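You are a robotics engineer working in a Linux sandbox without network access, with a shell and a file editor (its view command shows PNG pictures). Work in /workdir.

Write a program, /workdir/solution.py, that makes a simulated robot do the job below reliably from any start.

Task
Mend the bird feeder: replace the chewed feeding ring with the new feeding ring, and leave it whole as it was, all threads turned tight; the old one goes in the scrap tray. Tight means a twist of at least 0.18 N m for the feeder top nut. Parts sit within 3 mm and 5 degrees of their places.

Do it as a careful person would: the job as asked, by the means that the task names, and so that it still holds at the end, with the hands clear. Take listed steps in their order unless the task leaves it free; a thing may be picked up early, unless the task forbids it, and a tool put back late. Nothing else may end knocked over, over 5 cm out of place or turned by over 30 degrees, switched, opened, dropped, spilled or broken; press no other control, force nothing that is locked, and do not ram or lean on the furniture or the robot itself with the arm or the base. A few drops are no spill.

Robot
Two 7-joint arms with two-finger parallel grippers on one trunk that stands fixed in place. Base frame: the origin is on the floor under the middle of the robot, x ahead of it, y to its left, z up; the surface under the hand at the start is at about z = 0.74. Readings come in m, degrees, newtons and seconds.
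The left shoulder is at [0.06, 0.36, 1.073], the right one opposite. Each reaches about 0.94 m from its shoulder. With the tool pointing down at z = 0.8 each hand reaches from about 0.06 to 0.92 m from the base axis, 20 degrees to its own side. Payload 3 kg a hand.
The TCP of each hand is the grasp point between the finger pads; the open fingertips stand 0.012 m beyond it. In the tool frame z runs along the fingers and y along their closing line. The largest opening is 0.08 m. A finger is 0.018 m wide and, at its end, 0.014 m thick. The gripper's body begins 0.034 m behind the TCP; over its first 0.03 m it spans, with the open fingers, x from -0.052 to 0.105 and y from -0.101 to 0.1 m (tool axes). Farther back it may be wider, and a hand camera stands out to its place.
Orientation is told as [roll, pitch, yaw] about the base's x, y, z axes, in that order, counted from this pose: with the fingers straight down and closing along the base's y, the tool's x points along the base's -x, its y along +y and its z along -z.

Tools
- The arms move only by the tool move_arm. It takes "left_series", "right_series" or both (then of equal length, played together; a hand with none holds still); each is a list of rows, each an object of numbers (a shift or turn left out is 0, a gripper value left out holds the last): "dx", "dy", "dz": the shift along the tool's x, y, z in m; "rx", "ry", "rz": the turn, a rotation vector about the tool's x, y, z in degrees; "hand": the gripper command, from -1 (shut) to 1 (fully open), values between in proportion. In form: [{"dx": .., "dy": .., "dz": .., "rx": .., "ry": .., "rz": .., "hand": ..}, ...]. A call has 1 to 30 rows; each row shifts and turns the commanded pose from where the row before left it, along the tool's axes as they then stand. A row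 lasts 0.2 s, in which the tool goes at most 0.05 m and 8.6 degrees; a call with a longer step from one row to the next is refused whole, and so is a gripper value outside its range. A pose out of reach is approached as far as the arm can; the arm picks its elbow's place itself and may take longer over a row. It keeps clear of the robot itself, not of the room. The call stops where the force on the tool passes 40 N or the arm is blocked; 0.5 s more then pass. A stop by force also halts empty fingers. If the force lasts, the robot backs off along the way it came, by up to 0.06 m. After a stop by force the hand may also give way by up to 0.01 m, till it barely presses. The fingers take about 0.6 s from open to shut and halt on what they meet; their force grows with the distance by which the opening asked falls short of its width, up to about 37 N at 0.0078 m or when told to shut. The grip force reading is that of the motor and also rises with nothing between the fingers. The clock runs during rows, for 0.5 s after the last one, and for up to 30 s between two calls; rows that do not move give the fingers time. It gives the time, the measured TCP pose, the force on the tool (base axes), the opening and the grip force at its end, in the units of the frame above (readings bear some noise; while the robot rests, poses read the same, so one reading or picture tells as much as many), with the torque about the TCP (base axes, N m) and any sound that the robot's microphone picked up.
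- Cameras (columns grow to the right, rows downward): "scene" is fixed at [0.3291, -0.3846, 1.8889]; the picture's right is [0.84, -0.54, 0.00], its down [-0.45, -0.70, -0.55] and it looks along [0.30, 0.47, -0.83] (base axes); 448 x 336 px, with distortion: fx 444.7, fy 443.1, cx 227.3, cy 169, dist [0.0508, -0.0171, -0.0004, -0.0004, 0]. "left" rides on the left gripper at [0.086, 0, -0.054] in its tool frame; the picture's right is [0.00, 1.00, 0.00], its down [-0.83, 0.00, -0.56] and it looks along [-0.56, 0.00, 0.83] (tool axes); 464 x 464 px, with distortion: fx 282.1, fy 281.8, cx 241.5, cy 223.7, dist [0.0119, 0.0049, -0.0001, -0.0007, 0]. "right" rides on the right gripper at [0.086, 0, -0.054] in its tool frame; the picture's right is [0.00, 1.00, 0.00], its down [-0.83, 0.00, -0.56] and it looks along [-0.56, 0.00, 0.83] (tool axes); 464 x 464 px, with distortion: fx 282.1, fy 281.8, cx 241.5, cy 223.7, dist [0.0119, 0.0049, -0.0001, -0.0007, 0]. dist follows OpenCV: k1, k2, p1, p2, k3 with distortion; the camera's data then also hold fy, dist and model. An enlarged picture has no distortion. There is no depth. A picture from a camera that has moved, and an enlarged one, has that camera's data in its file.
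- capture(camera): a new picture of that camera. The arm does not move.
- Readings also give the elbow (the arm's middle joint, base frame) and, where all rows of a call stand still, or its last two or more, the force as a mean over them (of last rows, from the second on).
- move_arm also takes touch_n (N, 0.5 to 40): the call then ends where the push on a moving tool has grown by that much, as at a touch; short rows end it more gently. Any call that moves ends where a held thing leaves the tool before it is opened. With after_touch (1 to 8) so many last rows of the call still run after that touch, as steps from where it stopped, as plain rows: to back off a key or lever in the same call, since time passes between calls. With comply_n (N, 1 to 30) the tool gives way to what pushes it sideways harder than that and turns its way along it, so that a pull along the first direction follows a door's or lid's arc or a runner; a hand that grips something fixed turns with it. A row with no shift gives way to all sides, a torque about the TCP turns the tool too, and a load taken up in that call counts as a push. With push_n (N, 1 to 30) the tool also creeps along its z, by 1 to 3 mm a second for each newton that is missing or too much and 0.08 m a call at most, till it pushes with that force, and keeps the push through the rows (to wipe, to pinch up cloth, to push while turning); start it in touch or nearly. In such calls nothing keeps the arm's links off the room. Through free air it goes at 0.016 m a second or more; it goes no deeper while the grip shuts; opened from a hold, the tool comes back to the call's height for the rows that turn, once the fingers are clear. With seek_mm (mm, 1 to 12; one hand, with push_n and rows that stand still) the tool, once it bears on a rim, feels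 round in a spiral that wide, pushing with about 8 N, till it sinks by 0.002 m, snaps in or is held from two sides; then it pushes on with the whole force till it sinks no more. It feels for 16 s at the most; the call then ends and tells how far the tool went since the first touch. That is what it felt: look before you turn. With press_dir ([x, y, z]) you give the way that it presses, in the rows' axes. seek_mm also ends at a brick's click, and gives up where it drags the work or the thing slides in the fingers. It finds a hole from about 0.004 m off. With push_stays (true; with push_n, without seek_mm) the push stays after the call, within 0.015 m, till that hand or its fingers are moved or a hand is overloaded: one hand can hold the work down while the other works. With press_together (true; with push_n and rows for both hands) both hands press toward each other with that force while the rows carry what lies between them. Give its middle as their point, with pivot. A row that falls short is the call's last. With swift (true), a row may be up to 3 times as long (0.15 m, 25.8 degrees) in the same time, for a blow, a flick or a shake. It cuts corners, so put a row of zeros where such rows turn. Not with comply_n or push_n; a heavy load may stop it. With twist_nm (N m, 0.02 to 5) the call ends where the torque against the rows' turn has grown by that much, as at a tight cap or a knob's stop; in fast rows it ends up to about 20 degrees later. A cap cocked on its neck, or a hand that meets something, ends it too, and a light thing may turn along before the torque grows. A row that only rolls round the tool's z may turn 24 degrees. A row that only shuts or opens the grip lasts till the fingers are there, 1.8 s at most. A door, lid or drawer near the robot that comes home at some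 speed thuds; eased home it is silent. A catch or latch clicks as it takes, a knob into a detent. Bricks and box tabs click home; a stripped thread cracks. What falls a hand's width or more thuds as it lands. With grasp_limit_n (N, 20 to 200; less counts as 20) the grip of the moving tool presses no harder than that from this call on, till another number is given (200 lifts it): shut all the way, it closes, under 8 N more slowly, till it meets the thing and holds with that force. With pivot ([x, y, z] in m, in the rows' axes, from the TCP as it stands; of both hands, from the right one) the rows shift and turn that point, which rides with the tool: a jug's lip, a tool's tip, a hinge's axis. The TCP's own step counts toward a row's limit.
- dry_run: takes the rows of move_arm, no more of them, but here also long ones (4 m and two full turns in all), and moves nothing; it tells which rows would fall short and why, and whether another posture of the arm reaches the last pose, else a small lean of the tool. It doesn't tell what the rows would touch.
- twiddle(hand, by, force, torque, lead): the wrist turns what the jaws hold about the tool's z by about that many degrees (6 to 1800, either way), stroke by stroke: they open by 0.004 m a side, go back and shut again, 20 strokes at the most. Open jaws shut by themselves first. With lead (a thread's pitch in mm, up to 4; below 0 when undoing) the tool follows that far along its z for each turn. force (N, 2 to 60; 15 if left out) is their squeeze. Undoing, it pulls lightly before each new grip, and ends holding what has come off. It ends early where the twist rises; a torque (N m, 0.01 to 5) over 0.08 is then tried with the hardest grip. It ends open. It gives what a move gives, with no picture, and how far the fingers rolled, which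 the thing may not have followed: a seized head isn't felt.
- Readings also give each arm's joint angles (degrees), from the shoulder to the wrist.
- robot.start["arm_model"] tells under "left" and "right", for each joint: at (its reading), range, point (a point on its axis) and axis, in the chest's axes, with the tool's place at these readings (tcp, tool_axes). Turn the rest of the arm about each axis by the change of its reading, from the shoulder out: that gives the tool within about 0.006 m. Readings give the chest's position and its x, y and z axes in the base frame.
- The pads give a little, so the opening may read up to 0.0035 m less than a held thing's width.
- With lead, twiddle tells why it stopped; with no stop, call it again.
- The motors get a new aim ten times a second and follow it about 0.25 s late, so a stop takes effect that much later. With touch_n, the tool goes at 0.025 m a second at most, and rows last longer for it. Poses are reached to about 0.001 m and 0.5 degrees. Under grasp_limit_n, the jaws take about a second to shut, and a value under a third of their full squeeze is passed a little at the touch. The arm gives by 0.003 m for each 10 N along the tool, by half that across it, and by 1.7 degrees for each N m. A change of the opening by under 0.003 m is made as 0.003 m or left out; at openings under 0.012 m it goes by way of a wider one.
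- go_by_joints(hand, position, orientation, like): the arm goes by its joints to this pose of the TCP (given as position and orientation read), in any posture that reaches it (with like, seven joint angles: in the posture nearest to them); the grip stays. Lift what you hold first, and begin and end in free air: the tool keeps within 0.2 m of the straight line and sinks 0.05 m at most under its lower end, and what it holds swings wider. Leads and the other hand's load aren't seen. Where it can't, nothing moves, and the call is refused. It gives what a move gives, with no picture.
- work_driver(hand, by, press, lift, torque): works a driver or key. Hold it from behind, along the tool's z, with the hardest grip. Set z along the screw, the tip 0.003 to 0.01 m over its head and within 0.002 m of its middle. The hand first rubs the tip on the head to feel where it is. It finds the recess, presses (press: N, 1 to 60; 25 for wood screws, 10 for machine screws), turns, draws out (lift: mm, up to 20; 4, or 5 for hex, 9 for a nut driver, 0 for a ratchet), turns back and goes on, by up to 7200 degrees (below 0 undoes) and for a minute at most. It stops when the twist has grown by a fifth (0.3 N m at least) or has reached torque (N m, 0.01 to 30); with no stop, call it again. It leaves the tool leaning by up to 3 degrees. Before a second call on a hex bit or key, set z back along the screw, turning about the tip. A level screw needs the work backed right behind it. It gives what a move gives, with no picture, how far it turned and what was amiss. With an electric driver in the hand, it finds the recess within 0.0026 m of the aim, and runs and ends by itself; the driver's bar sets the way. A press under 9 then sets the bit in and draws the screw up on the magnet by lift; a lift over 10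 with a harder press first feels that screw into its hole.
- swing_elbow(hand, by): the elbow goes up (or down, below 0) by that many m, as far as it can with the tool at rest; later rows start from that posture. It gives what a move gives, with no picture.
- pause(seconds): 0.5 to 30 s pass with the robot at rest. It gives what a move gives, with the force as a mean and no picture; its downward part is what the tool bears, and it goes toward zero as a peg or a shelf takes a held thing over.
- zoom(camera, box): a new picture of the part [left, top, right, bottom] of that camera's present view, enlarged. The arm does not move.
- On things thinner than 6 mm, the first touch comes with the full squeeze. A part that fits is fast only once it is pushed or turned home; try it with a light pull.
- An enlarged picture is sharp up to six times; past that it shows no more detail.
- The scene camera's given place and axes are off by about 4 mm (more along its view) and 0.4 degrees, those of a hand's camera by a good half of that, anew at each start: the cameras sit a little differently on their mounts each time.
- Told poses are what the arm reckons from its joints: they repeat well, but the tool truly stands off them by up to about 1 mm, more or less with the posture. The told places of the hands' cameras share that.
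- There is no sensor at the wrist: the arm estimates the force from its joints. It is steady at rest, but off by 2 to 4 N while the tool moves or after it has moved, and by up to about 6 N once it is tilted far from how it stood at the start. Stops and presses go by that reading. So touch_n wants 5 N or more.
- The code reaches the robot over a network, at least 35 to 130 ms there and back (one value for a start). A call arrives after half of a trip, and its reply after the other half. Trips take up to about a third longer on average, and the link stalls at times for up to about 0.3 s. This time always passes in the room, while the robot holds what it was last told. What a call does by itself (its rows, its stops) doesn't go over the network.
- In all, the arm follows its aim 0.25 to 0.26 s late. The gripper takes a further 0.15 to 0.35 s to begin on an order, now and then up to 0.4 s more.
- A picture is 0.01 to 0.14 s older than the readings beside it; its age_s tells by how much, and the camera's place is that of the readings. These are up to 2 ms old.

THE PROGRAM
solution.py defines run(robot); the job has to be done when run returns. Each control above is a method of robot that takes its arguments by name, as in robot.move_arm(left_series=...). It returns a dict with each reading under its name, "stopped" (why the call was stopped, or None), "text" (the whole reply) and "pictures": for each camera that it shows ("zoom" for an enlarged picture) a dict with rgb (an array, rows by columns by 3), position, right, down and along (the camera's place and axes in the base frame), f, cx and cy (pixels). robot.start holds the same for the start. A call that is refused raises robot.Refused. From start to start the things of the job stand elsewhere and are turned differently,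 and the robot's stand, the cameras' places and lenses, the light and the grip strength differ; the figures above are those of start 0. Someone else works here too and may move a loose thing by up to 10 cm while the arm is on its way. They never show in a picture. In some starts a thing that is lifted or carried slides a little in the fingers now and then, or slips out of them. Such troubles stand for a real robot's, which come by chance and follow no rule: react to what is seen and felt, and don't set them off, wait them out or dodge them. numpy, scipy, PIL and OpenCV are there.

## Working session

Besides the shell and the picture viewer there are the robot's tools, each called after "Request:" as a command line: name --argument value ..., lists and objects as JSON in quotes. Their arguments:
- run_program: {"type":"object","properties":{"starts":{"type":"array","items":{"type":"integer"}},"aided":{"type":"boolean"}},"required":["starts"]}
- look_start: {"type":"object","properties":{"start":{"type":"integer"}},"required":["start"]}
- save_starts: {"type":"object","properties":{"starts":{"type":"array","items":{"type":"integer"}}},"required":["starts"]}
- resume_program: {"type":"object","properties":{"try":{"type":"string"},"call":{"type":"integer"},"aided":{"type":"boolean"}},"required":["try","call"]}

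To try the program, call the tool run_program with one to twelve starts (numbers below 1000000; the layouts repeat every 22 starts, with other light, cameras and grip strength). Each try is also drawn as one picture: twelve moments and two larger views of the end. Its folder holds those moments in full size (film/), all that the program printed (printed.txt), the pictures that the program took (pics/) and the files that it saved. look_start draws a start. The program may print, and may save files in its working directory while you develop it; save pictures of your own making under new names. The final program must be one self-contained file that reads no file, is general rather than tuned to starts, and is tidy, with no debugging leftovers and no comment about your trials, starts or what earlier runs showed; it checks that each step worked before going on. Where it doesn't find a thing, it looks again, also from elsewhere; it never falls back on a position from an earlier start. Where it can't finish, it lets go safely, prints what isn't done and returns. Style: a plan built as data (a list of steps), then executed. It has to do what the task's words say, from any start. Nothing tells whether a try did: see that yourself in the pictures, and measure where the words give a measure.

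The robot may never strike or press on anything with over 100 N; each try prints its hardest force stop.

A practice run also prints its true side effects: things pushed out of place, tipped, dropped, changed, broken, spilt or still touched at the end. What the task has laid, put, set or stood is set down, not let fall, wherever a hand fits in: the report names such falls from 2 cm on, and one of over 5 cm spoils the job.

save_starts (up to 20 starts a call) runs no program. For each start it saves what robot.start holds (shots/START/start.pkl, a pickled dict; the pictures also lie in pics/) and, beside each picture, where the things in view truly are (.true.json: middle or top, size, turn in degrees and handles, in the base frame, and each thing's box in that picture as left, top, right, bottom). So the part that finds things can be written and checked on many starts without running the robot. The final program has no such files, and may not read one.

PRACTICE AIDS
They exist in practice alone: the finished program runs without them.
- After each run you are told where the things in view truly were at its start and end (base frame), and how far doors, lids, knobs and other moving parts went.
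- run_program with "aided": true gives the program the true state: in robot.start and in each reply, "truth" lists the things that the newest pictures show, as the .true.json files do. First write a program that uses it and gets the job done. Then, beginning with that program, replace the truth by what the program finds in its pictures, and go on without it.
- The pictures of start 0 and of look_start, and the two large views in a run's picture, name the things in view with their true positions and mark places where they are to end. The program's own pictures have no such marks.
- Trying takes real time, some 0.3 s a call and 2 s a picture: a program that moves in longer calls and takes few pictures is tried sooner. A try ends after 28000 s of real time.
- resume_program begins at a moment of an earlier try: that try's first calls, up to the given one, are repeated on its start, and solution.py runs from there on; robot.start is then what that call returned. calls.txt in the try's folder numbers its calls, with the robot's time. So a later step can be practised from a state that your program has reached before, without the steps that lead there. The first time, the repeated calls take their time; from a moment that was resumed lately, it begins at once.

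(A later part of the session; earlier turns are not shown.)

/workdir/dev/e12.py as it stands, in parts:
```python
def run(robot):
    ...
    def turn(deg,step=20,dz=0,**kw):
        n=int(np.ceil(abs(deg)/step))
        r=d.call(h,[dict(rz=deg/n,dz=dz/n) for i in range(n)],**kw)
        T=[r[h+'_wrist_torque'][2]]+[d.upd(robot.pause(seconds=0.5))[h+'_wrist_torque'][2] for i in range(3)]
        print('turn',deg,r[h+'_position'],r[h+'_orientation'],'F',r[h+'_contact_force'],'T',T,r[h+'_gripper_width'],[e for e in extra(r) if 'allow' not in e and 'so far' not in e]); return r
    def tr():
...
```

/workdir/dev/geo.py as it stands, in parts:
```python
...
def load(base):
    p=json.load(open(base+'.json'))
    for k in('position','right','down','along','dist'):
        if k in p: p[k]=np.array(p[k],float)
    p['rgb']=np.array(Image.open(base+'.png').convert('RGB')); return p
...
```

```bash
mkdir -p /workdir/dev/src; cd /workdir/dev; cat > src/10_head.py <<'E'
"""Mend the bird feeder: strip it, swap the feeding ring, build it up again and tighten the nut."""
import itertools
from collections import namedtuple

import cv2
import numpy as np
from scipy.spatial.transform import Rotation

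UP = np.array([0.0, 0.0, 1.0])
FINGERS_DOWN = np.diag([-1.0, 1.0, -1.0])


class Trouble(Exception):
    """A step did not work out."""


# ---------------------------------------------------------------- geometry

class Pose(namedtuple('Pose', 'p R')):
    """A rigid frame: its origin and its axes (as columns)."""

    def out(self, points):
        return np.asarray(points) @ self.R.T + self.p

    def into(self, points):
        return (np.asarray(points) - self.p) @ self.R

    def carry(self, other):
        return Pose(self.out(other.p), self.R @ other.R)

    def inverse(self):
        return Pose(-self.p @ self.R, self.R.T)

    def shifted(self, by):
        return Pose(self.p + by, self.R)

    @property
    def axis(self):
        return self.R[:, 2]

    @property
    def lean(self):
        return np.degrees(np.arccos(np.clip(self.axis[2], -1, 1)))


def spin(vector):
    return Rotation.from_rotvec(vector).as_matrix()


def upright(x, y, z):
    return Pose(np.array([x, y, z], float), np.eye(3))


def unit(v):
    return v / (np.linalg.norm(v, axis=-1, keepdims=True) + 1e-12)


def around(radius, height, angles):
    return np.stack(np.broadcast_arrays(radius * np.cos(angles), radius * np.sin(angles), height), -1)


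def lattice(*axes):
    return np.stack(np.meshgrid(*axes, indexing='ij'), -1).reshape(-1, len(axes))


def disc(radius, step):
    """Level offsets within a radius."""
    line = np.arange(-round(radius / step), round(radius / step) + 1) * step
    points = lattice(line, line, [0.0])
    return points[np.linalg.norm(points, axis=1) <= radius + 1e-9]


E
cat > src/20_shapes.py <<'E'
# ---------------------------------------------------------------- the things

class Turned:
    """A solid of revolution, given by its half section as (radius, height) corners in mm."""
    GRAIN = 0.00025

    def __init__(self, colour, section, clear=False):
        self.colour, self.clear = colour, clear
        self.section = np.array(section) / 1000
        self.radius, self.height = self.section.max(0)
        self.body = np.zeros((int(self.height / self.GRAIN) + 4, int(self.radius / self.GRAIN) + 4), np.uint8)
        cv2.fillPoly(self.body, [np.round(self.section / self.GRAIN + [0, 1]).astype(np.int32)], 1)
        self.core = cv2.erode(self.body, np.ones((5, 5), np.uint8))
        self.sides = list(zip(self.section, np.roll(self.section, -1, axis=0)))

    def blocks(self, points):
        """Which points lie inside the opaque material."""
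        row = np.clip(points[..., 2] / self.GRAIN + 1.5, 0, self.core.shape[0] - 1).astype(int)
        col = np.clip(np.hypot(points[..., 0], points[..., 1]) / self.GRAIN + 0.5, 0, self.core.shape[1] - 1).astype(int)
        return (self.core[row, col] > 0) & (not self.clear)

    def edges(self, eye):
        """Points on the rims, and on the outline as seen from the eye, with their tangents."""
        points, tangents = [], []
        for r, z in self.section[self.section[:, 0] > 0]:
            angles = np.linspace(0, 2 * np.pi, int(np.clip(r * 1800, 24, 90)), endpoint=False)
            points.append(around(r, z, angles))
            tangents.append(around(1.0, 0.0, angles + np.pi / 2))
        for (r0, z0), (r1, z1) in self.sides:
            if z1 - z0 < 0.005:
                continue
            graze = (r0 + (r1 - r0) * (eye[2] - z0) / (z1 - z0)) / (np.hypot(*eye[:2]) + 1e-9)
            for side in (-1, 1) if abs(graze) < 0.9 else ():
                angle = np.arctan2(eye[1], eye[0]) + side * np.arccos(graze)
                a, b = around(r0, z0, angle), around(r1, z1, angle)
                share = np.linspace(0.1, 0.9, int(np.clip((z1 - z0) * 400, 4, 14)))[:, None]
                points.append(a + share * (b - a))
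                tangents.append(np.tile(unit(b - a), (len(share), 1)))
        return np.vstack(points), np.vstack(tangents)

    def skin(self, pitch):
        """Points all over the surface, about a pitch apart."""
        points = []
        for a, b in self.sides:
            count = max(1, round(np.linalg.norm(b - a) / pitch))
            for r, z in a + (np.arange(count)[:, None] + 0.5) / count * (b - a):
                points.append(around(r, z, np.linspace(0, 2 * np.pi, int(2 * np.pi * r / pitch) + 3)[1:]))
        return np.vstack(points)


class Tray:
    """The scrap tray: a shallow box with its long side along x."""
    colour, clear, radius, height, floor = 'grey', False, 0.085, 0.03, 0.004
    half = np.array([0.064, 0.054, 0.0])

    def blocks(self, points):
        return np.zeros(points.shape[:-1], bool)

    def edges(self, eye):
        run = np.linspace(-0.8, 0.8, 14)
        long, short = lattice(run, [-1, 1], [0]), lattice([-1, 1], run, [0])
        tangents = np.repeat(np.eye(3)[:2], len(long), axis=0)
        return np.vstack([long, short]) * self.half + UP * self.height, tangents

    def skin(self, pitch):
        run = np.linspace(-0.95, 0.95, int(0.13 / pitch) + 2)
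        return lattice(run, run, [0]) * self.half + UP * self.height


RING_SECTION = [(27.5, 0), (27.5, 36), (24.25, 36), (24.25, 28), (20, 28), (20, 0)]
SHAPES = {
    'dish': Turned('black', [(0, 0), (77, 0), (84, 20), (80.5, 20), (75, 8), (0, 8)]),
    'rod': Turned('grey', [(0, 0), (4, 0), (4, 152), (3, 153), (0, 153)]),
    'old ring': Turned('pale green', RING_SECTION),
    'new ring': Turned('green', RING_SECTION),
    'tube': Turned(None, [(23.5, 0), (23.5, 80), (20.7, 80), (20.7, 0)], clear=True),
    'collar': Turned('red', [(20, 0), (20, 6), (27, 6), (27, 18), (4.6, 18), (4.6, 0)]),
    'roof': Turned('copper', [(68.5, 0), (68.5, 2.5), (27, 25.5), (12.5, 25.5), (12.5, 44), (4.6, 44),
                              (4.6, 22), (26, 22), (65, 0)]),
    'nut': Turned('brass', [(13.5, 0), (13.5, 18), (10, 24), (0, 24), (0, 0)]),
    'tray': Tray(),
}
# Height of each part's foot over the foot of the dish when the feeder is whole.
SEAT = {'dish': 0.0, 'rod': 0.008, 'old ring': 0.008, 'new ring': 0.008, 'tube': 0.036,
        'collar': 0.110, 'roof': 0.106, 'nut': 0.150}
# Hue range in degrees, saturation range, brightness range.
COLOURS = {
    'black': ((0, 360), (0, 1), (0, 0.36)),
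    'grey': ((0, 360), (0, 0.3), (0.2, 1)),
    'green': ((85, 175), (0.4, 1), (0.04, 1)),
    'pale green': ((70, 175), (0.12, 0.7), (0.1, 1)),
    'red': ((335, 375), (0.35, 1), (0.15, 1)),
    'copper': ((5, 42), (0.42, 1), (0.15, 1)),
    'brass': ((33, 72), (0.35, 1), (0.12, 1)),
}


E
cat > src/30_vision.py <<'E'
# ---------------------------------------------------------------- pictures

def camera_pose(picture):
    axes = np.column_stack([picture[k] for k in ('right', 'down', 'along')])
    return Pose(np.array(picture['position'], float), Rotation.from_matrix(axes).as_matrix())


def project(lens, local):
    """Pixels of points given in a camera's axes."""
    x, y = np.moveaxis(local[..., :2] / np.maximum(local[..., 2:], 1e-3), -1, 0)
    if lens.get('dist') is not None:
        k1, k2, p1, p2, _ = lens['dist']
        r2 = np.minimum(x * x + y * y, 2.0)
        gain = 1 + k1 * r2 + k2 * r2 * r2
        x, y = (x * gain + 2 * p1 * x * y + p2 * (r2 + 2 * x * x),
                y * gain + 2 * p2 * x * y + p1 * (r2 + 2 * y * y))
    return np.stack([lens['cx'] + lens['f'] * x, lens['cy'] + lens.get('fy', lens['f']) * y], -1)


def sample(image, pixels):
    """The picture's values at pixels of any array shape."""
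    flat = pixels.reshape(-1, 2).astype(np.float32)
    padded = np.resize(flat, (len(flat) // 1000 + 1, 1000, 2))
    values = cv2.remap(image, padded, None, cv2.INTER_LINEAR, borderMode=cv2.BORDER_REPLICATE)
    return values.reshape(-1, *image.shape[2:])[:len(flat)].reshape(*pixels.shape[:-1], *image.shape[2:])


def in_gripper(points, opening):
    """Which points, in the tool's axes, lie in the fingers or the palm."""
    x, y, z = np.moveaxis(points, -1, 0)
    y, back = np.abs(y) - opening / 2, np.maximum(0, -z - 0.006)
    finger = (np.abs(x) < 0.0115 + 0.2 * back) & (z < 0.0135) & (y > 0.0003) & (y < 0.017 + 1.3 * back)
    return finger | ((z < -0.034) & (np.abs(x) < 0.025))


class View:
    """A picture with its camera's pose and, for a hand's camera, the gripper that may be in the way."""

    def __init__(self, picture, mount_error=None, tool=None, opening=0.0):
        self.lens, self.tool, self.opening = picture, tool, opening
        self.told = camera_pose(picture)
        self.camera = self.told.carry(mount_error or upright(0, 0, 0))
        self.rgb = np.ascontiguousarray(picture['rgb'], np.float32)
        self.tone = np.log(cv2.GaussianBlur(self.rgb, (0, 0), 0.8) + 25)
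        self.hsv = cv2.cvtColor(cv2.GaussianBlur(self.rgb, (0, 0), 1.0) / 255, cv2.COLOR_RGB2HSV)
        self.fields = {}

    def pixels(self, points):
        return project(self.lens, self.camera.into(points))

    def scale(self, point):
        """Pixels to the metre at a point."""
        return self.lens['f'] / max(0.03, self.camera.into(point)[2])

    def framed(self, pixels):
        return np.all((pixels > 3) & (pixels < np.array(self.rgb.shape[1::-1]) - 4), axis=-1)

    def unhidden(self, points, things):
        """Which points neither the things nor the gripper hide."""
        rays = points[:, None] + unit(self.camera.p - points)[:, None] * np.arange(0.001, 0.15, 0.0012)[:, None]
        ahead = self.camera.into(rays)[..., 2] > 0
        hit = np.zeros(ahead.shape, bool)
        for shape, pose in things:
            hit |= shape.blocks(pose.into(rays))
        free = ~(hit & ahead).any(1)
        return free & self.past_gripper(points) if self.tool else free

    def past_gripper(self, points):
        reach = np.minimum(np.linalg.norm(points - self.camera.p, axis=1)[:, None], np.arange(0.06, 0.14, 0.003))
        rays = self.camera.p + unit(points - self.camera.p)[:, None] * reach[..., None]
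        return ~in_gripper(self.tool.into(rays), self.opening).any(1)

    def is_colour(self, colour):
        (h0, h1), (s0, s1), (v0, v1) = COLOURS[colour]
        h, s, v = np.moveaxis(self.hsv, -1, 0)
        return (((h - h0) % 360 <= h1 - h0) & (s >= s0) & (s <= s1) & (v >= v0) & (v <= v1)).astype(np.float32)

    def edge_field(self, blur):
        """Edge direction (as a doubled angle) times a strength that levels off at 1."""
        blur = round(max(0.3, blur), 1)
        if blur not in self.fields:
            gy, gx = np.gradient(cv2.GaussianBlur(self.tone, (0, 0), blur), axis=(0, 1))
            xx, yy, xy = (gx * gx).sum(2), (gy * gy).sum(2), (gx * gy).sum(2)
            floor = 4 * np.median(xx + yy) + (0.012 / max(1.0, blur)) ** 2
            self.fields[blur] = np.dstack([xx - yy, 2 * xy]) / (xx + yy + floor)[..., None]
        return self.fields[blur]

    def outline(self, model, others):
        """The visible edge points of placed shapes, and their normals in the picture."""
        points, tangents = [], []
        for shape, pose in model:
            p, t = shape.edges(pose.into(self.camera.p))
            points.append(pose.out(p))
            tangents.append(t @ pose.R.T)
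        points, tangents = np.vstack(points), np.vstack(tangents)
        keep = self.unhidden(points, model + others)
        along = unit(self.pixels(points + 1e-4 * tangents) - self.pixels(points))
        return points[keep], along[keep, ::-1] * [1, -1]

    def nearest_edges(self, pixels, normals, reach):
        """For each pixel: how far along its normal the likeliest edge lies, and how clear it is."""
        steps = np.arange(-int(2 * reach) - 3, int(2 * reach) + 4) / 2
        line = pixels[:, None] + normals[:, None] * steps[:, None]
        aside = normals[:, None, ::-1] * [1.5, -1.5]
        profile = sum(sample(self.tone, line + k * aside) for k in (-1, 0, 1)) / 3
        slope = np.linalg.norm(profile[:, 2:] - profile[:, :-2], axis=2)
        left, mid, right = slope[:, :-2], slope[:, 1:-1], slope[:, 2:]
        steps = steps[2:-2]
        clarity = mid ** 2 / (mid ** 2 + 0.04 ** 2) * ((mid >= left) & (mid > right))
        best = np.arange(len(pixels)), np.argmax(clarity * mid ** 0.3 * np.exp(-(steps / reach) ** 2), axis=1)
        bend = np.minimum(left[best] - 2 * mid[best] + right[best], -1e-9)
        return steps[best[1]] + np.clip((left[best] - right[best]) / bend, -1, 1) / 4, clarity[best]


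def placed(group, pose):
    """A group is a list of (shape, height over the group's foot); this gives each shape its pose."""
    return [(shape, pose.shifted(pose.axis * lift)) for shape, lift in group]


def scores(view, group, pose, others, offsets, step):
    """How well edges and colours bear out the group at each offset from a pose: (edges, colours)."""
    model = placed(group, pose)
    points, normals = view.outline(model, others)
    edges, colours = np.zeros(len(offsets)), np.ones(len(offsets))
    if len(points) < 12:
        return edges, colours
    thin = slice(None, None, len(points) // 130 + 1)
    pixels = view.pixels(points[thin] + offsets[:, None])
    nx, ny = normals[thin].T
    field = sample(view.edge_field(0.4 * step * view.scale(pose.p)), pixels)
    seen = view.framed(pixels)
    agree = (field[..., 0] * (nx * nx - ny * ny) + field[..., 1] * 2 * nx * ny) * seen
    edges = agree.sum(1) / np.maximum(seen.sum(1), 0.7 * len(nx))
    for shape, place in model:
        skin = place.out(shape.skin(shape.radius / 3)) if shape.colour and shape.radius > 0.01 else np.zeros((0, 3))
        skin = skin[view.unhidden(skin, model + others)]
        if len(skin) >= 8:
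            pixels = view.pixels(skin[::len(skin) // 40 + 1] + offsets[:, None])
            seen = view.framed(pixels)
            share = (sample(view.is_colour(shape.colour), pixels) * seen).sum(1) / np.maximum(seen.sum(1), 1)
            colours = np.minimum(colours, np.where(seen.sum(1) >= 4, share, 1))
    return edges, colours


def fit(views, group, pose, others, slack, reach=0.002, calibrate=False):
    """Slide a group onto the edges in the views.

    slack: how far it may plausibly be off (level, in height, in lean, in yaw; m and degrees).
    With calibrate, the error of the camera's mount is fitted as well. Gives (pose, mount error).
    """
    level, height, lean, yaw = slack
    spread = np.r_[level, level, height, np.radians([lean, lean, yaw]),
                   np.array([0.003] * 3 + [0.005] * 3) * (1 if calibrate else 1e-6)]
    change = np.zeros(12)
    for shrink in (1, 0.6, 0.35, 0.2, 0.2):
        rows, gaps, clarities, widths = [], [], [], []
        for view in views:
            points, normals = view.outline(placed(group, pose), others)
            keep = view.framed(view.pixels(points))
            points, normals = points[keep], normals[keep]
            if not len(points):
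                continue
            pixels, local = view.pixels(points), view.camera.into(points)
            width = max(1.5, reach * shrink * view.scale(points.mean(0)))
            gap, clarity = view.nearest_edges(pixels, normals, width)
            pull = np.column_stack([((project(view.lens, local + 1e-5 * e) - pixels) * normals).sum(1) * 1e5
                                    for e in np.eye(3)])
            world = pull @ view.camera.R.T
            rows.append(np.hstack([world, np.cross(points - pose.p, world), -pull, -np.cross(local, pull)]))
            gaps.append(gap), clarities.append(clarity), widths.append(np.full(len(gap), width))
        if not rows:
            break
        rows, gaps, clarities, widths = np.vstack(rows) * spread, *map(np.concatenate, (gaps, clarities, widths))
        step = np.zeros(12)
        for soft in (1.0, 0.6, 0.4, 0.3):
            weight = clarities / (1 + ((gaps - rows @ step) / (soft * widths)) ** 2) ** 2 / (0.8 * widths) ** 2
            step = np.linalg.solve(rows.T @ (rows * weight[:, None]) + np.eye(12), rows.T @ (weight * gaps) - change)
        change += step
        step *= spread
        pose = Pose(pose.p + step[:3], spin(step[3:6]) @ pose.R)
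        for view in views:
            view.camera = view.camera.carry(Pose(step[6:9], spin(step[9:])))
    return pose, views[0].told.inverse().carry(views[0].camera)


E
cat > vis.py <<'E'
import glob,json,os,sys,pickle,time
from PIL import Image
for f in sorted(glob.glob('/workdir/dev/src/[123]*.py')): exec(compile(open(f).read(),f,'exec'))
np.set_printoptions(precision=4,suppress=True,linewidth=200)
def loadpic(base):
    p=json.load(open(base+'.json')); p['rgb']=np.array(Image.open(base+'.png').convert('RGB')); return p
def overlay(view,model,others=[],k=2,col=(0,255,255)):
    im=cv2.resize(view.rgb.astype(np.uint8),None,fx=k,fy=k,interpolation=cv2.INTER_CUBIC)
    pts,n=view.outline(model,others)
    for u in view.pixels(pts): cv2.circle(im,tuple(np.round(((u+0.5)*k-0.5)*4).astype(int).tolist()),4,col,-1,cv2.LINE_AA,2)
    return im
def sheet(ims,out,cols=3):
    h=max(i.shape[0] for i in ims);w=max(i.shape[1] for i in ims)
    W=np.zeros((h*((len(ims)+cols-1)//cols),w*cols,3),np.uint8)
    for k,i in enumerate(ims): W[h*(k//cols):h*(k//cols)+i.shape[0],w*(k%cols):w*(k%cols)+i.shape[1]]=i
    Image.fromarray(W).save(out)
def toolpose(d,h): return Pose(np.array(d[h+'_position']),Rotation.from_euler('xyz',d[h+'_orientation'],degrees=True).as_matrix()@FINGERS_DOWN)
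E
python - <<'E'
exec(open('/workdir/dev/vis.py').read())
for s in (0,1,2,3,20,22):
    d=pickle.load(open(f'/workdir/shots/{s}/start.pkl','rb'))
    for h in('left','right'):
        p=d['pictures'][h]; m=toolpose(d,h).inverse().carry(camera_pose(p)); print(s,h,m.p,m.R[:,2],m.R[:,0],p['f'],p['cx'],p['cy'],p['rgb'].shape, d['chest position'])
E
```

```text
0 left [ 0.0861  0.0002 -0.0548] [-0.5631  0.0011  0.8264] [ 0.0003  1.     -0.0011] 282.1 241.5 223.7 (464, 464, 3) [-0.0002, 0.0001, 1.0731]
0 right [ 0.0856  0.     -0.0547] [-0.5625 -0.0005  0.8268] [-0.0011  1.     -0.0002] 282.1 241.5 223.7 (464, 464, 3) [-0.0002, 0.0001, 1.0731]
1 left [ 0.0853  0.0004 -0.0547] [-0.5623  0.0012  0.827 ] [ 0.0018  1.     -0.0002] 282.1 241.5 223.7 (464, 464, 3) [-0.0002, 0.0001, 1.073]
1 right [ 0.0855 -0.0001 -0.0545] [-0.5616  0.002   0.8274] [ 0.0025  1.     -0.0007] 282.1 241.5 223.7 (464, 464, 3) [-0.0002, 0.0001, 1.073]
2 left [ 0.0861  0.0002 -0.0549] [-0.5619  0.      0.8272] [0.0001 1.     0.0001] 282.1 241.5 223.7 (464, 464, 3) [0.0, -0.0001, 1.0729]
2 right [ 0.0854  0.0004 -0.0544] [-0.5615 -0.0002  0.8275] [-0.0002  1.      0.0001] 282.1 241.5 223.7 (464, 464, 3) [0.0, -0.0001, 1.0729]
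3 left [ 0.0851  0.0001 -0.0551] [-0.5613 -0.0023  0.8276] [-0.0008  1.      0.0022] 282.1 241.5 223.7 (464, 464, 3) [-0.0, -0.0001, 1.0731]
3 right [ 0.0857  0.0003 -0.0546] [-0.5623 -0.0021  0.8269] [-0.0008  1.      0.0021] 282.1 241.5 223.7 (464, 464, 3) [-0.0, -0.0001, 1.0731]
20 left [ 0.0857 -0.0004 -0.055 ] [-0.5629  0.0002  0.8265] [-0.0007  1.     -0.0007] 282.1 241.5 223.7 (464, 464, 3) [-0.0, 0.0, 1.0727]
20 right [ 0.0857 -0.0003 -0.0544] [-0.5621 -0.0006  0.827 ] [-0.0009  1.      0.0001] 282.1 241.5 223.7 (464, 464, 3) [-0.0, 0.0, 1.0727]
22 left [ 0.0854 -0.0004 -0.055 ] [-0.5621  0.0015  0.8271] [ 0.0001  1.     -0.0018] 282.1 241.5 223.7 (464, 464, 3) [0.0, 0.0, 1.0728]
22 right [ 0.0856 -0.0002 -0.0546] [-0.5627  0.0007  0.8267] [ 0.0004  1.     -0.0005] 282.1 241.5 223.7 (464, 464, 3) [0.0, 0.0, 1.0728]
```

```bash
cd /workdir/dev; cat > t1.py <<'E'
exec(open('/workdir/dev/vis.py').read())
def G(*n): return [(SHAPES[k],SEAT[k]) for k in n]
ALL=G('dish','rod','old ring','tube','collar','roof','nut')
R='/workdir/runs/'
sets=[(ALL,(0.665,0.083),['004_start20/pics/'+x for x in('000_left','003_left','004_zoom','006_left','007_zoom')]),
 (ALL[:6],(0.661,0.0868),['005_start20/pics/027_left','006_start20/pics/031_left','006_start20/pics/042_left','006_start20/pics/043_zoom']),
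 (ALL[:5],(0.661,0.0868),['006_start20/pics/'+x for x in('057_left','058_zoom','060_left','061_zoom','062_zoom')]),
 (ALL[:4],(0.661,0.0868),['009_start20/pics/'+x for x in('088_left','089_zoom','091_left')]),
 (ALL[:3],(0.661,0.0868),['010_start20/pics/'+x for x in('112_left','113_zoom','115_left')]),
 (ALL[:2],(0.661,0.0868),['011_start20/pics/'+x for x in('145_left','146_zoom','147_zoom')]),
]
if __name__=='__main__':
    g,xy,fs=sets[1]
    views=[View(loadpic(R+f)) for f in fs]+[View(loadpic(R+f)) for f in ['006_start20/pics/057_left','009_start20/pics/088_left']][:0]
    t=time.time()
    pose,me=fit(views,g,upright(*xy,0.74),[],(0.001,0.0005,0.1,1e-3),0.006,True)
    pose,me=fit(views,g,pose,[],(0.001,0.0005,0.1,1e-3),0.002,True)
    print(time.time()-t,pose.p,pose.lean,me.p,np.degrees(Rotation.from_matrix(me.R).as_rotvec()))
    ims=[]
    for g,xy,fs in sets:
        for f in fs:
            if 'zoom' in f or f==fs[0] and 0:
                v=View(loadpic(R+f),me); ims.append(overlay(v,placed(g,upright(*xy,0.74)),k=1))
    sheet(ims,'m.png',4)
E
python t1.py
```

```text
1.432755947113037 [0.6612 0.0856 0.7401] 0.1545385856069269 [0.0005 0.0015 0.0051] [ 0.3246  0.0078 -0.0068]
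```

View /workdir/dev/m.png

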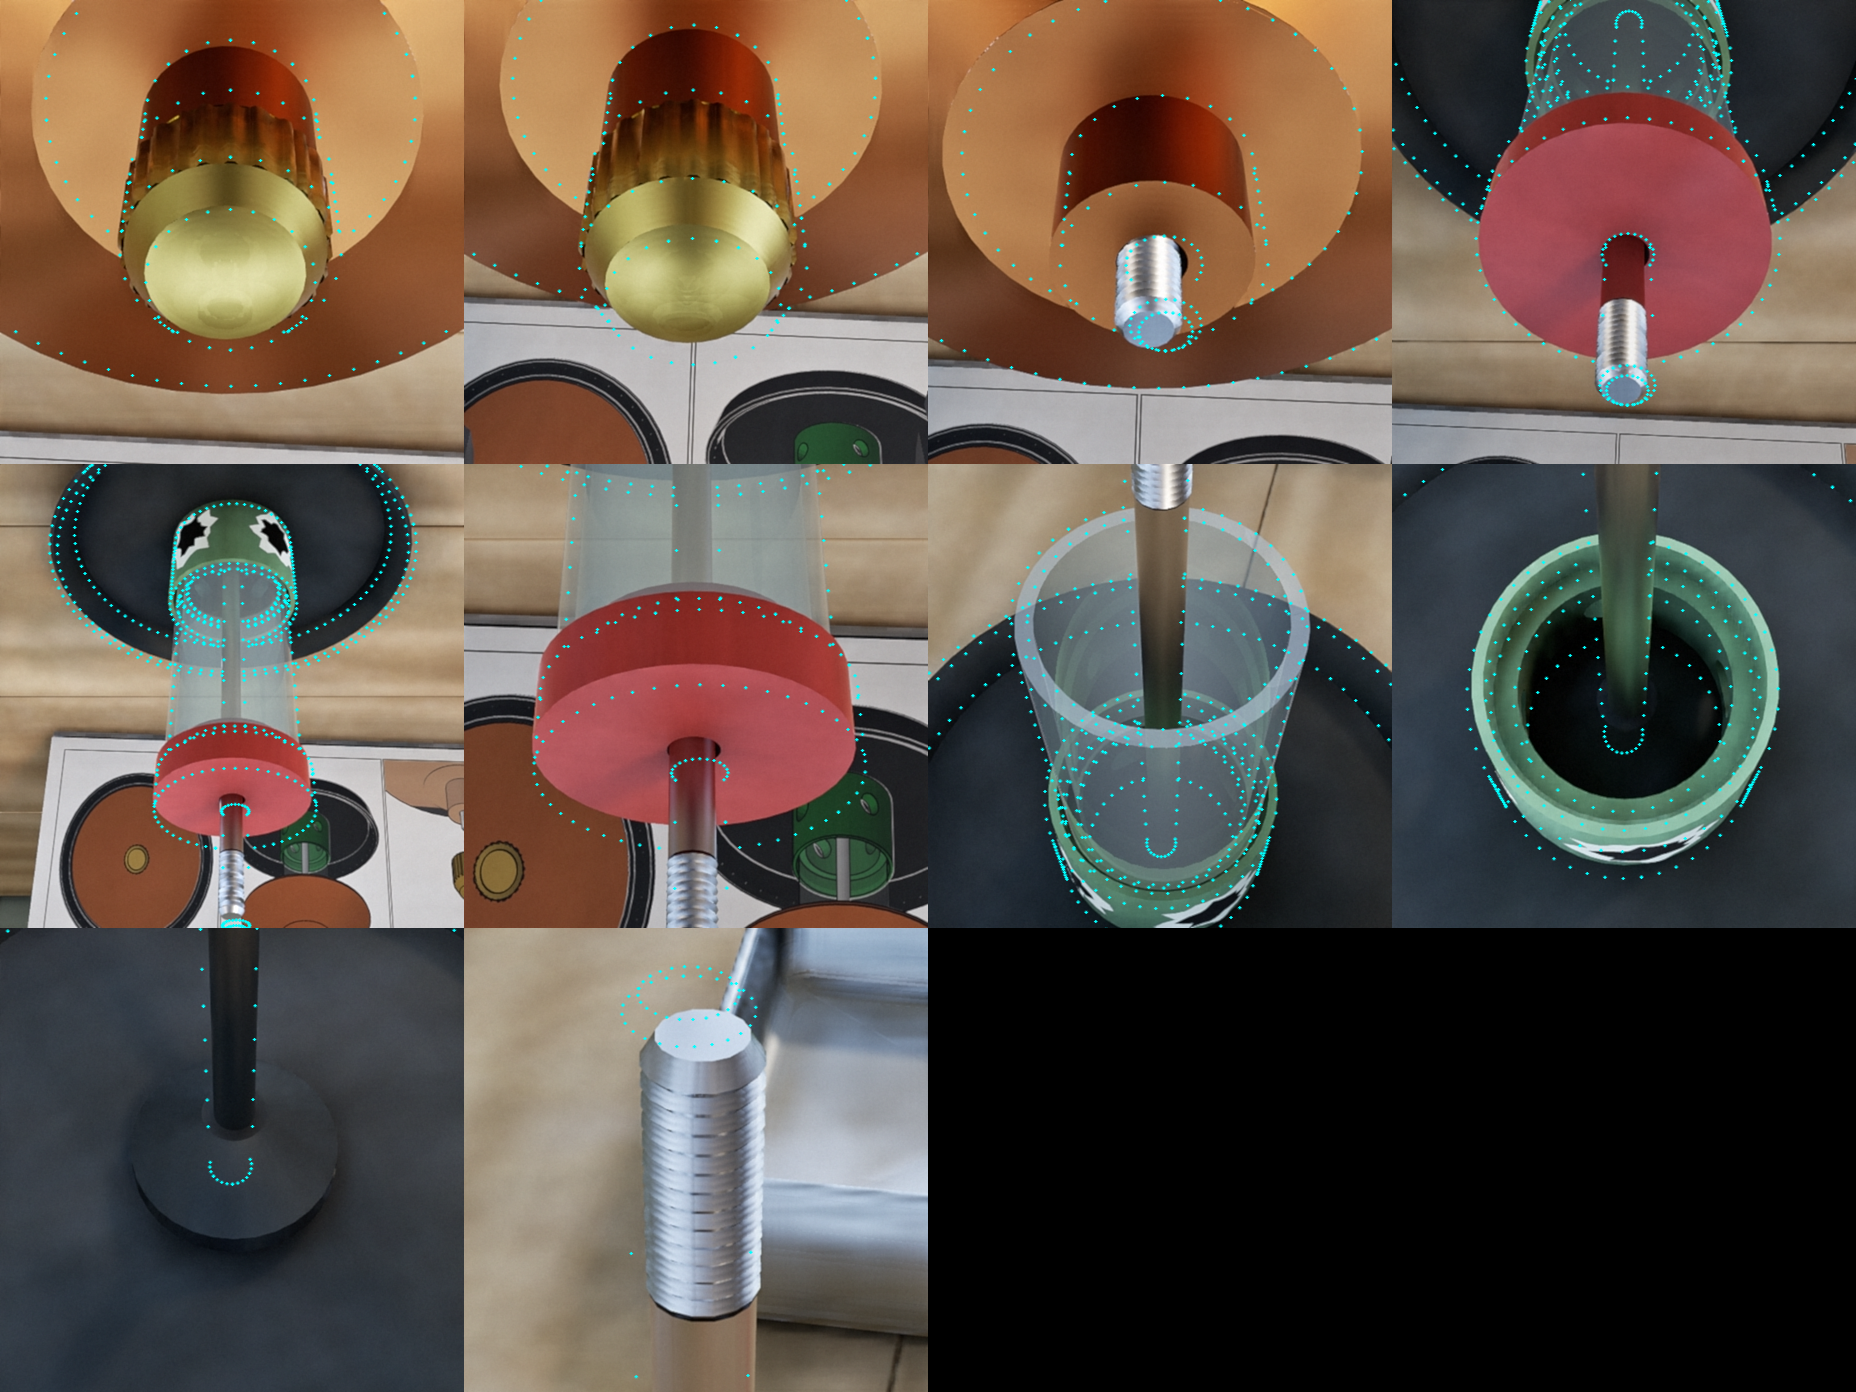

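```bash
cd /workdir/dev; grep -h "nut\|collar\|tube\|ring" ../runs/006_start20/printed.txt ../runs/009_start20/printed.txt ../runs/011_start20/printed.txt | awk '!s[$0]++' | cut -c1-110 | head -40
cat > ba.py <<'E'
exec(open('/workdir/dev/vis.py').read())
R='/workdir/runs/'
SEC={'dish':[(0,0),(77,0),(83.5,20),(80.5,20),(74,8),(19.5,8),(19.5,11.5),(5.5,17),(0,17)],
 'rod':[(0,0),(4,0),(4,151),(2.7,153),(0,153)],
 'ring':[(27,0),(27,36),(24.25,36),(24.25,28),(20,28),(20,0)],
 'tube':[(23.5,0),(23.5,80),(21,80),(21,0)],
 'collar':[(20,0),(20,6),(26.3,6),(26.3,18),(4.6,18),(4.6,0)],
 'roof':[(68.5,0),(68.5,2.5),(27.5,26),(12.5,26),(12.5,44),(4.6,44),(4.6,22),(26,22),(65,0)],
 'nut':[(13.3,0),(13.3,16.5),(9.5,22),(0,24),(0,0)]}
if os.path.exists('sec.json') and len(sys.argv)>1: SEC=json.load(open('sec.json'))
SEC={k:np.array(v,float) for k,v in SEC.items()}
SE={'dish':0,'rod':.008,'ring':.008,'tube':.036,'collar':.110,'roof':.106,'nut':.150}
order=list(SE)
inst={}
def stack(tag,xy,n):
    out=[]
    for k in order[:n]:
        inst.setdefault((tag,k),upright(*xy,0.74+SE[k])); out.append((tag,k))
    return out
def solo(tag,k,xyz): inst[tag,k]=upright(*xyz); return [(tag,k)]
A=(0.665,0.083);B=(0.661,0.0868)
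shots=[]
def add(things,*groups):
    for g in groups:
        d,fs=g.split(':'); shots.append(([loadpic(R+d+'_start20/pics/'+f) for f in fs.split(',')],things))
add(stack('a',A,7),'004:003_left,004_zoom','004:006_left,007_zoom','004:010_left')
add(stack('b',B,6),'005:027_left,028_zoom','006:031_left','006:042_left,043_zoom')
add(stack('b',B,5),'006:057_left,058_zoom','006:060_left,061_zoom,062_zoom','009:067_left')
add(stack('b',B,4),'009:088_left,089_zoom','009:091_left')
add(stack('b',B,3),'010:112_left,113_zoom','010:115_left')
add(stack('b',B,2),'011:145_left,146_zoom,147_zoom')
def centre(f,z):
    v=View(loadpic(R+f)); r=v.camera.R@[(231.5-v.lens['cx'])/v.lens['f'],(231.5-v.lens['cy'])/v.lens['f'],1]; return (v.camera.p+r*(z-v.camera.p[2])/r[2])[:2]
for k,d,fs,z in (('nut','006','037_left,038_zoom',.752),('collar','009','081_left,082_zoom',.749),('tube','009','105_left,106_zoom',.79),('ring','011','151_left,152_zoom',.758)):
    add(solo('t',k,(*centre(d+'_start20/pics/'+fs.split(',')[1],z),0.74)),d+':'+fs)
inst0=dict(inst)
def shape(k): return Turned(None,SEC[k],k=='tube')
mount=Pose(np.array([0.0005,0.0015,0.004]),spin(np.radians([.3,0,0])))
views=[[View(p) for p in ps] for ps,_ in shots]
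noise=[upright(0,0,0) for _ in shots]
def setcam():
    for vs,n in zip(views,noise):
        for v in vs: v.camera=v.told.carry(n).carry(mount)
setcam()
for vs,(ps,th) in zip(views,shots):
    if th[0][0]=='t':
        g=[(shape(th[0][1]),0)]; off=disc(0.015,0.001); e,c=scores(vs[1],g,inst[th[0]],[],off,0.001)
        inst[th[0]]=inst0[th[0]]=inst[th[0]].shifted(off[e.argmax()]); print(th,e.max())
idx={};n=0
def alloc(key,m):
    global n; idx[key]=slice(n,n+m); n+=m
alloc('mount',6)
for i in range(len(shots)): alloc(('n',i),6)
for k in inst: alloc(k,6)
for k in SEC: alloc(k,SEC[k].size)
sig=np.zeros(n); tot=np.zeros(n)
sig[idx['mount']]=[.004]*3+[.006]*3
for i in range(len(shots)): sig[idx['n',i]]=[.0004]*3+[.0015]*3
for k in inst: sig[idx[k]]=[.005,.005,.0001,.001,.001,1e-6] if k[0]=='t' else [.001,.001,.0001,.002,.002,1e-6]
for k in SEC:
    s=np.full(SEC[k].shape,.0015); s[SEC[k]==0]=1e-6; s[SEC[k][:,0]==0]=1e-6; sig[idx[k]]=s.ravel()
for it,reach in enumerate([.0025,.002,.0015,.0012,.001,.0008,.0006,.0005,.0004,.0004] if len(sys.argv)<2 else [.0015,.001,.0008,.0006,.0005,.0004,.0004]):
    sh={k:shape(k) for k in SEC}; Js=[];G=[];C=[];W=[]
    for i,(vs,(ps,th)) in enumerate(zip(views,shots)):
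        model=[(sh[k[1]],inst[k]) for k in th]
        for v in vs:
            for k in th:
                s,pose=sh[k[1]],inst[k]; p,t=s.edges(pose.into(v.camera.p)); P=pose.out(p)
                px=v.pixels(P); keep=v.framed(px)&(v.camera.into(P)[:,2]>.03)
                keep[keep]=v.unhidden(P[keep],model)
                if not keep.any(): continue
                p,t,P,px=p[keep],t[keep],P[keep],px[keep]
                nn=unit(v.pixels(P+1e-4*t@pose.R.T)-px)[:,::-1]*[1,-1]; loc=v.camera.into(P)
                w=max(1.5,reach*v.scale(P.mean(0))); g,c=v.nearest_edges(px,nn,w)
                pull=np.column_stack([((project(v.lens,loc+1e-5*e)-px)*nn).sum(1)*1e5 for e in np.eye(3)]); wd=pull@v.camera.R.T
                J=np.zeros((len(g),n)); J[:,idx['mount']]=J[:,idx['n',i]]=np.hstack([-pull,-np.cross(loc,pull)])
                J[:,idx[k]]=np.hstack([wd,np.cross(P-pose.p,wd)])
                rz=np.c_[np.hypot(p[:,0],p[:,1]),p[:,2]]; d=np.c_[((unit(p*[1,1,0])@pose.R.T)*wd).sum(1),wd@pose.axis]
                m=len(s.section); done=np.zeros(len(g),bool); Jv=np.zeros((len(g),m,2))
                for j,(a,b) in enumerate(s.sides):
                    u=np.clip((rz-a)@(b-a)/((b-a)@(b-a)),0,1); on=(np.linalg.norm(a+u[:,None]*(b-a)-rz,axis=1)<1e-6)&~done; done|=on
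                    Jv[on,j]+=(1-u[on,None])*d[on]; Jv[on,(j+1)%m]+=u[on,None]*d[on]
                J[:,idx[k[1]]]=Jv.reshape(len(g),-1)
                Js.append(J*sig);G.append(g);C.append(c);W.append(np.full(len(g),w))
    J,G,C,W=np.vstack(Js),*map(np.concatenate,(G,C,W)); st=np.zeros(n)
    for soft in (1,.6,.4,.3):
        w=C/(1+((G-J@st)/(soft*W))**2)**2/(0.8*W)**2; H=J.T@(J*w[:,None])+np.eye(n); st=np.linalg.solve(H,J.T@(w*G)-tot)
    tot+=st; st=st*sig
    up=lambda P,s:P.carry(Pose(s[:3],spin(s[3:])))
    mount=up(mount,st[idx['mount']]); noise=[up(x,st[idx['n',i]]) for i,x in enumerate(noise)]; setcam()
    for k in inst: s=st[idx[k]]; inst[k]=Pose(inst[k].p+s[:3],spin(s[3:])@inst[k].R)
    for k in SEC: SEC[k]=SEC[k]+1000*st[idx[k]].reshape(-1,2)
    print(reach,np.median(np.abs(G)),mount.p,np.degrees(Rotation.from_matrix(mount.R).as_rotvec()))
sd=np.sqrt(np.diag(np.linalg.inv(H)))*sig*1000
for k in SEC: print(k,[ '(%.2f,%.2f)±(%.1f,%.1f)'%(*a,*b) for a,b in zip(SEC[k],sd[idx[k]].reshape(-1,2))])
for k in inst: print(k,inst[k].p,'%.2f'%inst[k].lean)
print(np.array([np.r_[x.p*1000,np.degrees(Rotation.from_matrix(x.R).as_rotvec())] for x in noise]).round(2))
json.dump({k:v.tolist() for k,v in SEC.items()},open('sec.json','w'))
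sh={k:shape(k) for k in SEC}
sheet([overlay(v,[(sh[k[1]],inst[k]) for k in th],k=1) for vs,(ps,th) in zip(views,shots) for v in vs if 'dist' not in v.lens]+[overlay(views[-5][0],[(sh[k[1]],inst[k]) for k in shots[-5][1]],k=1)],'m.png',4)
E
python ba.py
```

```text
    feeder top nut [0.557, 0.22, 0.752] [0.028, 0.028, 0.024] yaw 17.0 tilt 0 [0.74, 0.764]
    new feeding ring [0.775, 0.295, 0.758] [0.055, 0.055, 0.036] yaw -99.0 tilt 0 [0.74, 0.776]
    seed tube [0.661, 0.087, 0.816] [0.047, 0.047, 0.08] yaw -46.0 tilt 0 [0.776, 0.856]
    chewed feeding ring [0.661, 0.087, 0.766] [0.055, 0.055, 0.036] yaw -46.0 tilt 0 [0.748, 0.784]
    tube collar [0.661, 0.087, 0.859] [0.051, 0.054, 0.018] yaw -44.0 tilt 0 [0.85, 0.868]
    tube collar [0.661, 0.087, 0.873] [0.051, 0.054, 0.018] yaw -44.0 tilt 0 [0.864, 0.883]
    tube collar [0.52, 0.0, 0.749] [0.051, 0.054, 0.018] yaw -44.0 tilt 0 [0.74, 0.758]
    seed tube [0.661, 0.087, 0.842] [0.047, 0.047, 0.08] yaw -46.0 tilt 0 [0.802, 0.882]
    seed tube [0.681, 0.257, 0.78] [0.047, 0.047, 0.08] yaw -46.0 tilt 0 [0.74, 0.82]
    new feeding ring [0.775, 0.297, 0.943] [0.055, 0.055, 0.036] yaw -99.0 tilt 0 [0.925, 0.961]
    new feeding ring [0.661, 0.086, 0.768] [0.055, 0.055, 0.036] yaw -103.0 tilt 0 [0.75, 0.786]
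    new feeding ring [0.661, 0.086, 0.766] [0.055, 0.055, 0.036] yaw -102.0 tilt 0 [0.748, 0.784]
[('t', 'nut')] 0.7334135791864373
[('t', 'collar')] 0.9134840538779887
[('t', 'tube')] 0.608714808212008
[('t', 'ring')] 0.7619594831408989
0.0025 1.6115046590566635 [0.0006 0.0005 0.0026] [-0.0197 -0.025  -0.043 ]
0.002 0.8291734084486961 [ 0.0004 -0.0001  0.0017] [-0.1685  0.0511 -0.022 ]
0.0015 0.5586559437215328 [ 0.0002 -0.0002  0.0014] [-0.1881  0.0954 -0.0111]
0.0012 0.47722128033638 [ 0.0003 -0.0002  0.0012] [-0.1631  0.0499 -0.0889]
0.001 0.45335206016898155 [ 0.0005 -0.      0.0009] [-0.1106 -0.0015 -0.1616]
0.0008 0.42241616547107697 [0.0005 0.     0.0007] [-0.0797 -0.0079 -0.1658]
0.0006 0.40850698575377464 [0.0005 0.     0.0006] [-0.0813 -0.009  -0.1686]
0.0005 0.40326934307813644 [ 0.0005 -0.      0.0006] [-0.0788 -0.0093 -0.1712]
0.0004 0.3953084424138069 [ 0.0005 -0.      0.0006] [-0.079  -0.0096 -0.1736]
0.0004 0.389248751103878 [ 0.0005 -0.      0.0006] [-0.0777 -0.0106 -0.1738]
dish ['(-0.00,0.00)±(0.0,0.0)', '(77.68,0.00)±(0.3,0.0)', '(84.43,17.55)±(0.1,0.2)', '(84.42,17.56)±(0.1,0.2)', '(75.71,3.88)±(0.2,0.3)', '(20.37,8.73)±(0.1,0.6)', '(19.98,13.93)±(0.1,0.3)', '(5.64,16.83)±(0.2,0.7)', '(0.00,17.00)±(0.0,0.0)']
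rod ['(0.00,0.00)±(0.0,0.0)', '(4.28,0.00)±(0.1,0.0)', '(3.00,153.19)±(0.0,0.2)', '(2.99,153.20)±(0.0,0.2)', '(0.00,153.00)±(0.0,0.0)']
ring ['(28.19,0.00)±(0.1,0.0)', '(28.04,35.86)±(0.1,0.2)', '(25.80,35.71)±(0.1,0.2)', '(24.63,28.47)±(0.1,0.3)', '(20.27,28.08)±(0.1,0.2)', '(20.57,0.00)±(0.1,0.0)']
tube ['(24.35,-0.00)±(0.1,0.0)', '(24.37,79.96)±(0.1,0.2)', '(21.18,79.88)±(0.1,0.2)', '(21.24,-0.00)±(0.1,0.0)']
collar ['(18.30,0.00)±(0.4,0.0)', '(20.00,6.00)±(1.5,1.5)', '(26.92,5.89)±(0.1,0.2)', '(26.93,17.72)±(0.1,0.2)', '(4.37,17.75)±(0.1,0.2)', '(4.60,0.00)±(1.5,0.0)']
roof ['(71.14,0.00)±(0.1,0.0)', '(71.04,1.37)±(0.1,0.2)', '(29.44,24.50)±(0.1,0.2)', '(12.82,24.34)±(0.1,0.3)', '(13.02,43.36)±(0.1,0.2)', '(4.46,43.29)±(0.1,0.3)', '(4.60,22.00)±(1.5,1.5)', '(26.00,22.00)±(1.5,1.5)', '(65.00,0.00)±(1.5,0.0)']
nut ['(13.53,0.00)±(0.1,0.0)', '(13.06,15.45)±(0.1,0.2)', '(9.99,20.42)±(0.1,0.2)', '(0.00,24.00)±(0.0,0.0)', '(0.00,0.00)±(0.0,0.0)']
('a', 'dish') [0.6652 0.0823 0.74  ] 0.00
('a', 'rod') [0.665 0.083 0.748] 0.00
('a', 'ring') [0.665 0.083 0.748] 0.00
('a', 'tube') [0.665 0.083 0.776] 0.00
('a', 'collar') [0.665 0.083 0.85 ] 0.00
('a', 'roof') [0.6654 0.0823 0.846 ] 0.02
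('a', 'nut') [0.6655 0.0823 0.89  ] 0.01
('b', 'dish') [0.6609 0.0856 0.74  ] 0.07
('b', 'rod') [0.6608 0.0856 0.748 ] 0.02
('b', 'ring') [0.661  0.0858 0.748 ] 0.05
('b', 'tube') [0.6608 0.0859 0.776 ] 0.06
('b', 'collar') [0.6605 0.0858 0.85  ] 0.06
('b', 'roof') [0.6611 0.086  0.846 ] 0.09
('t', 'nut') [0.5573 0.2197 0.74  ] 0.00
('t', 'collar') [ 0.5202 -0.0006  0.74  ] 0.00
('t', 'tube') [0.6807 0.2561 0.74  ] 0.01
('t', 'ring') [0.7754 0.2933 0.74  ] 0.01
[[-0.01 -0.12  0.3   0.04  0.01  0.01]
 [-0.05 -0.19  0.16  0.01  0.02  0.02]
 [ 0.39 -0.12 -0.18 -0.01  0.02 -0.02]
 [-0.23  0.11  0.17 -0.01 -0.    0.02]
 [-0.23  0.25  0.13 -0.06 -0.02  0.  ]
 [ 0.49 -0.1  -0.2   0.01  0.05 -0.01]
 [-0.29 -0.25  0.22 -0.03 -0.04 -0.01]
 [-0.14  0.24  0.22  0.04 -0.04  0.01]
 [-0.01  0.12  0.06 -0.03 -0.    0.  ]
 [-0.09  0.01  0.1  -0.05 -0.03  0.01]
 [ 0.04  0.2  -0.18  0.01  0.01 -0.01]
 [ 0.13  0.06 -0.12  0.01  0.01 -0.  ]
 [ 0.21  0.17 -0.11 -0.01 -0.    0.  ]
 [-0.21 -0.03 -0.05  0.02  0.04 -0.04]
 [ 0.    0.01 -0.03  0.    0.    0.  ]
 [ 0.   -0.04  0.07 -0.   -0.   -0.  ]
 [ 0.   -0.07 -0.12  0.02 -0.01  0.01]
 [-0.   -0.27 -0.47  0.01 -0.    0.  ]]
```

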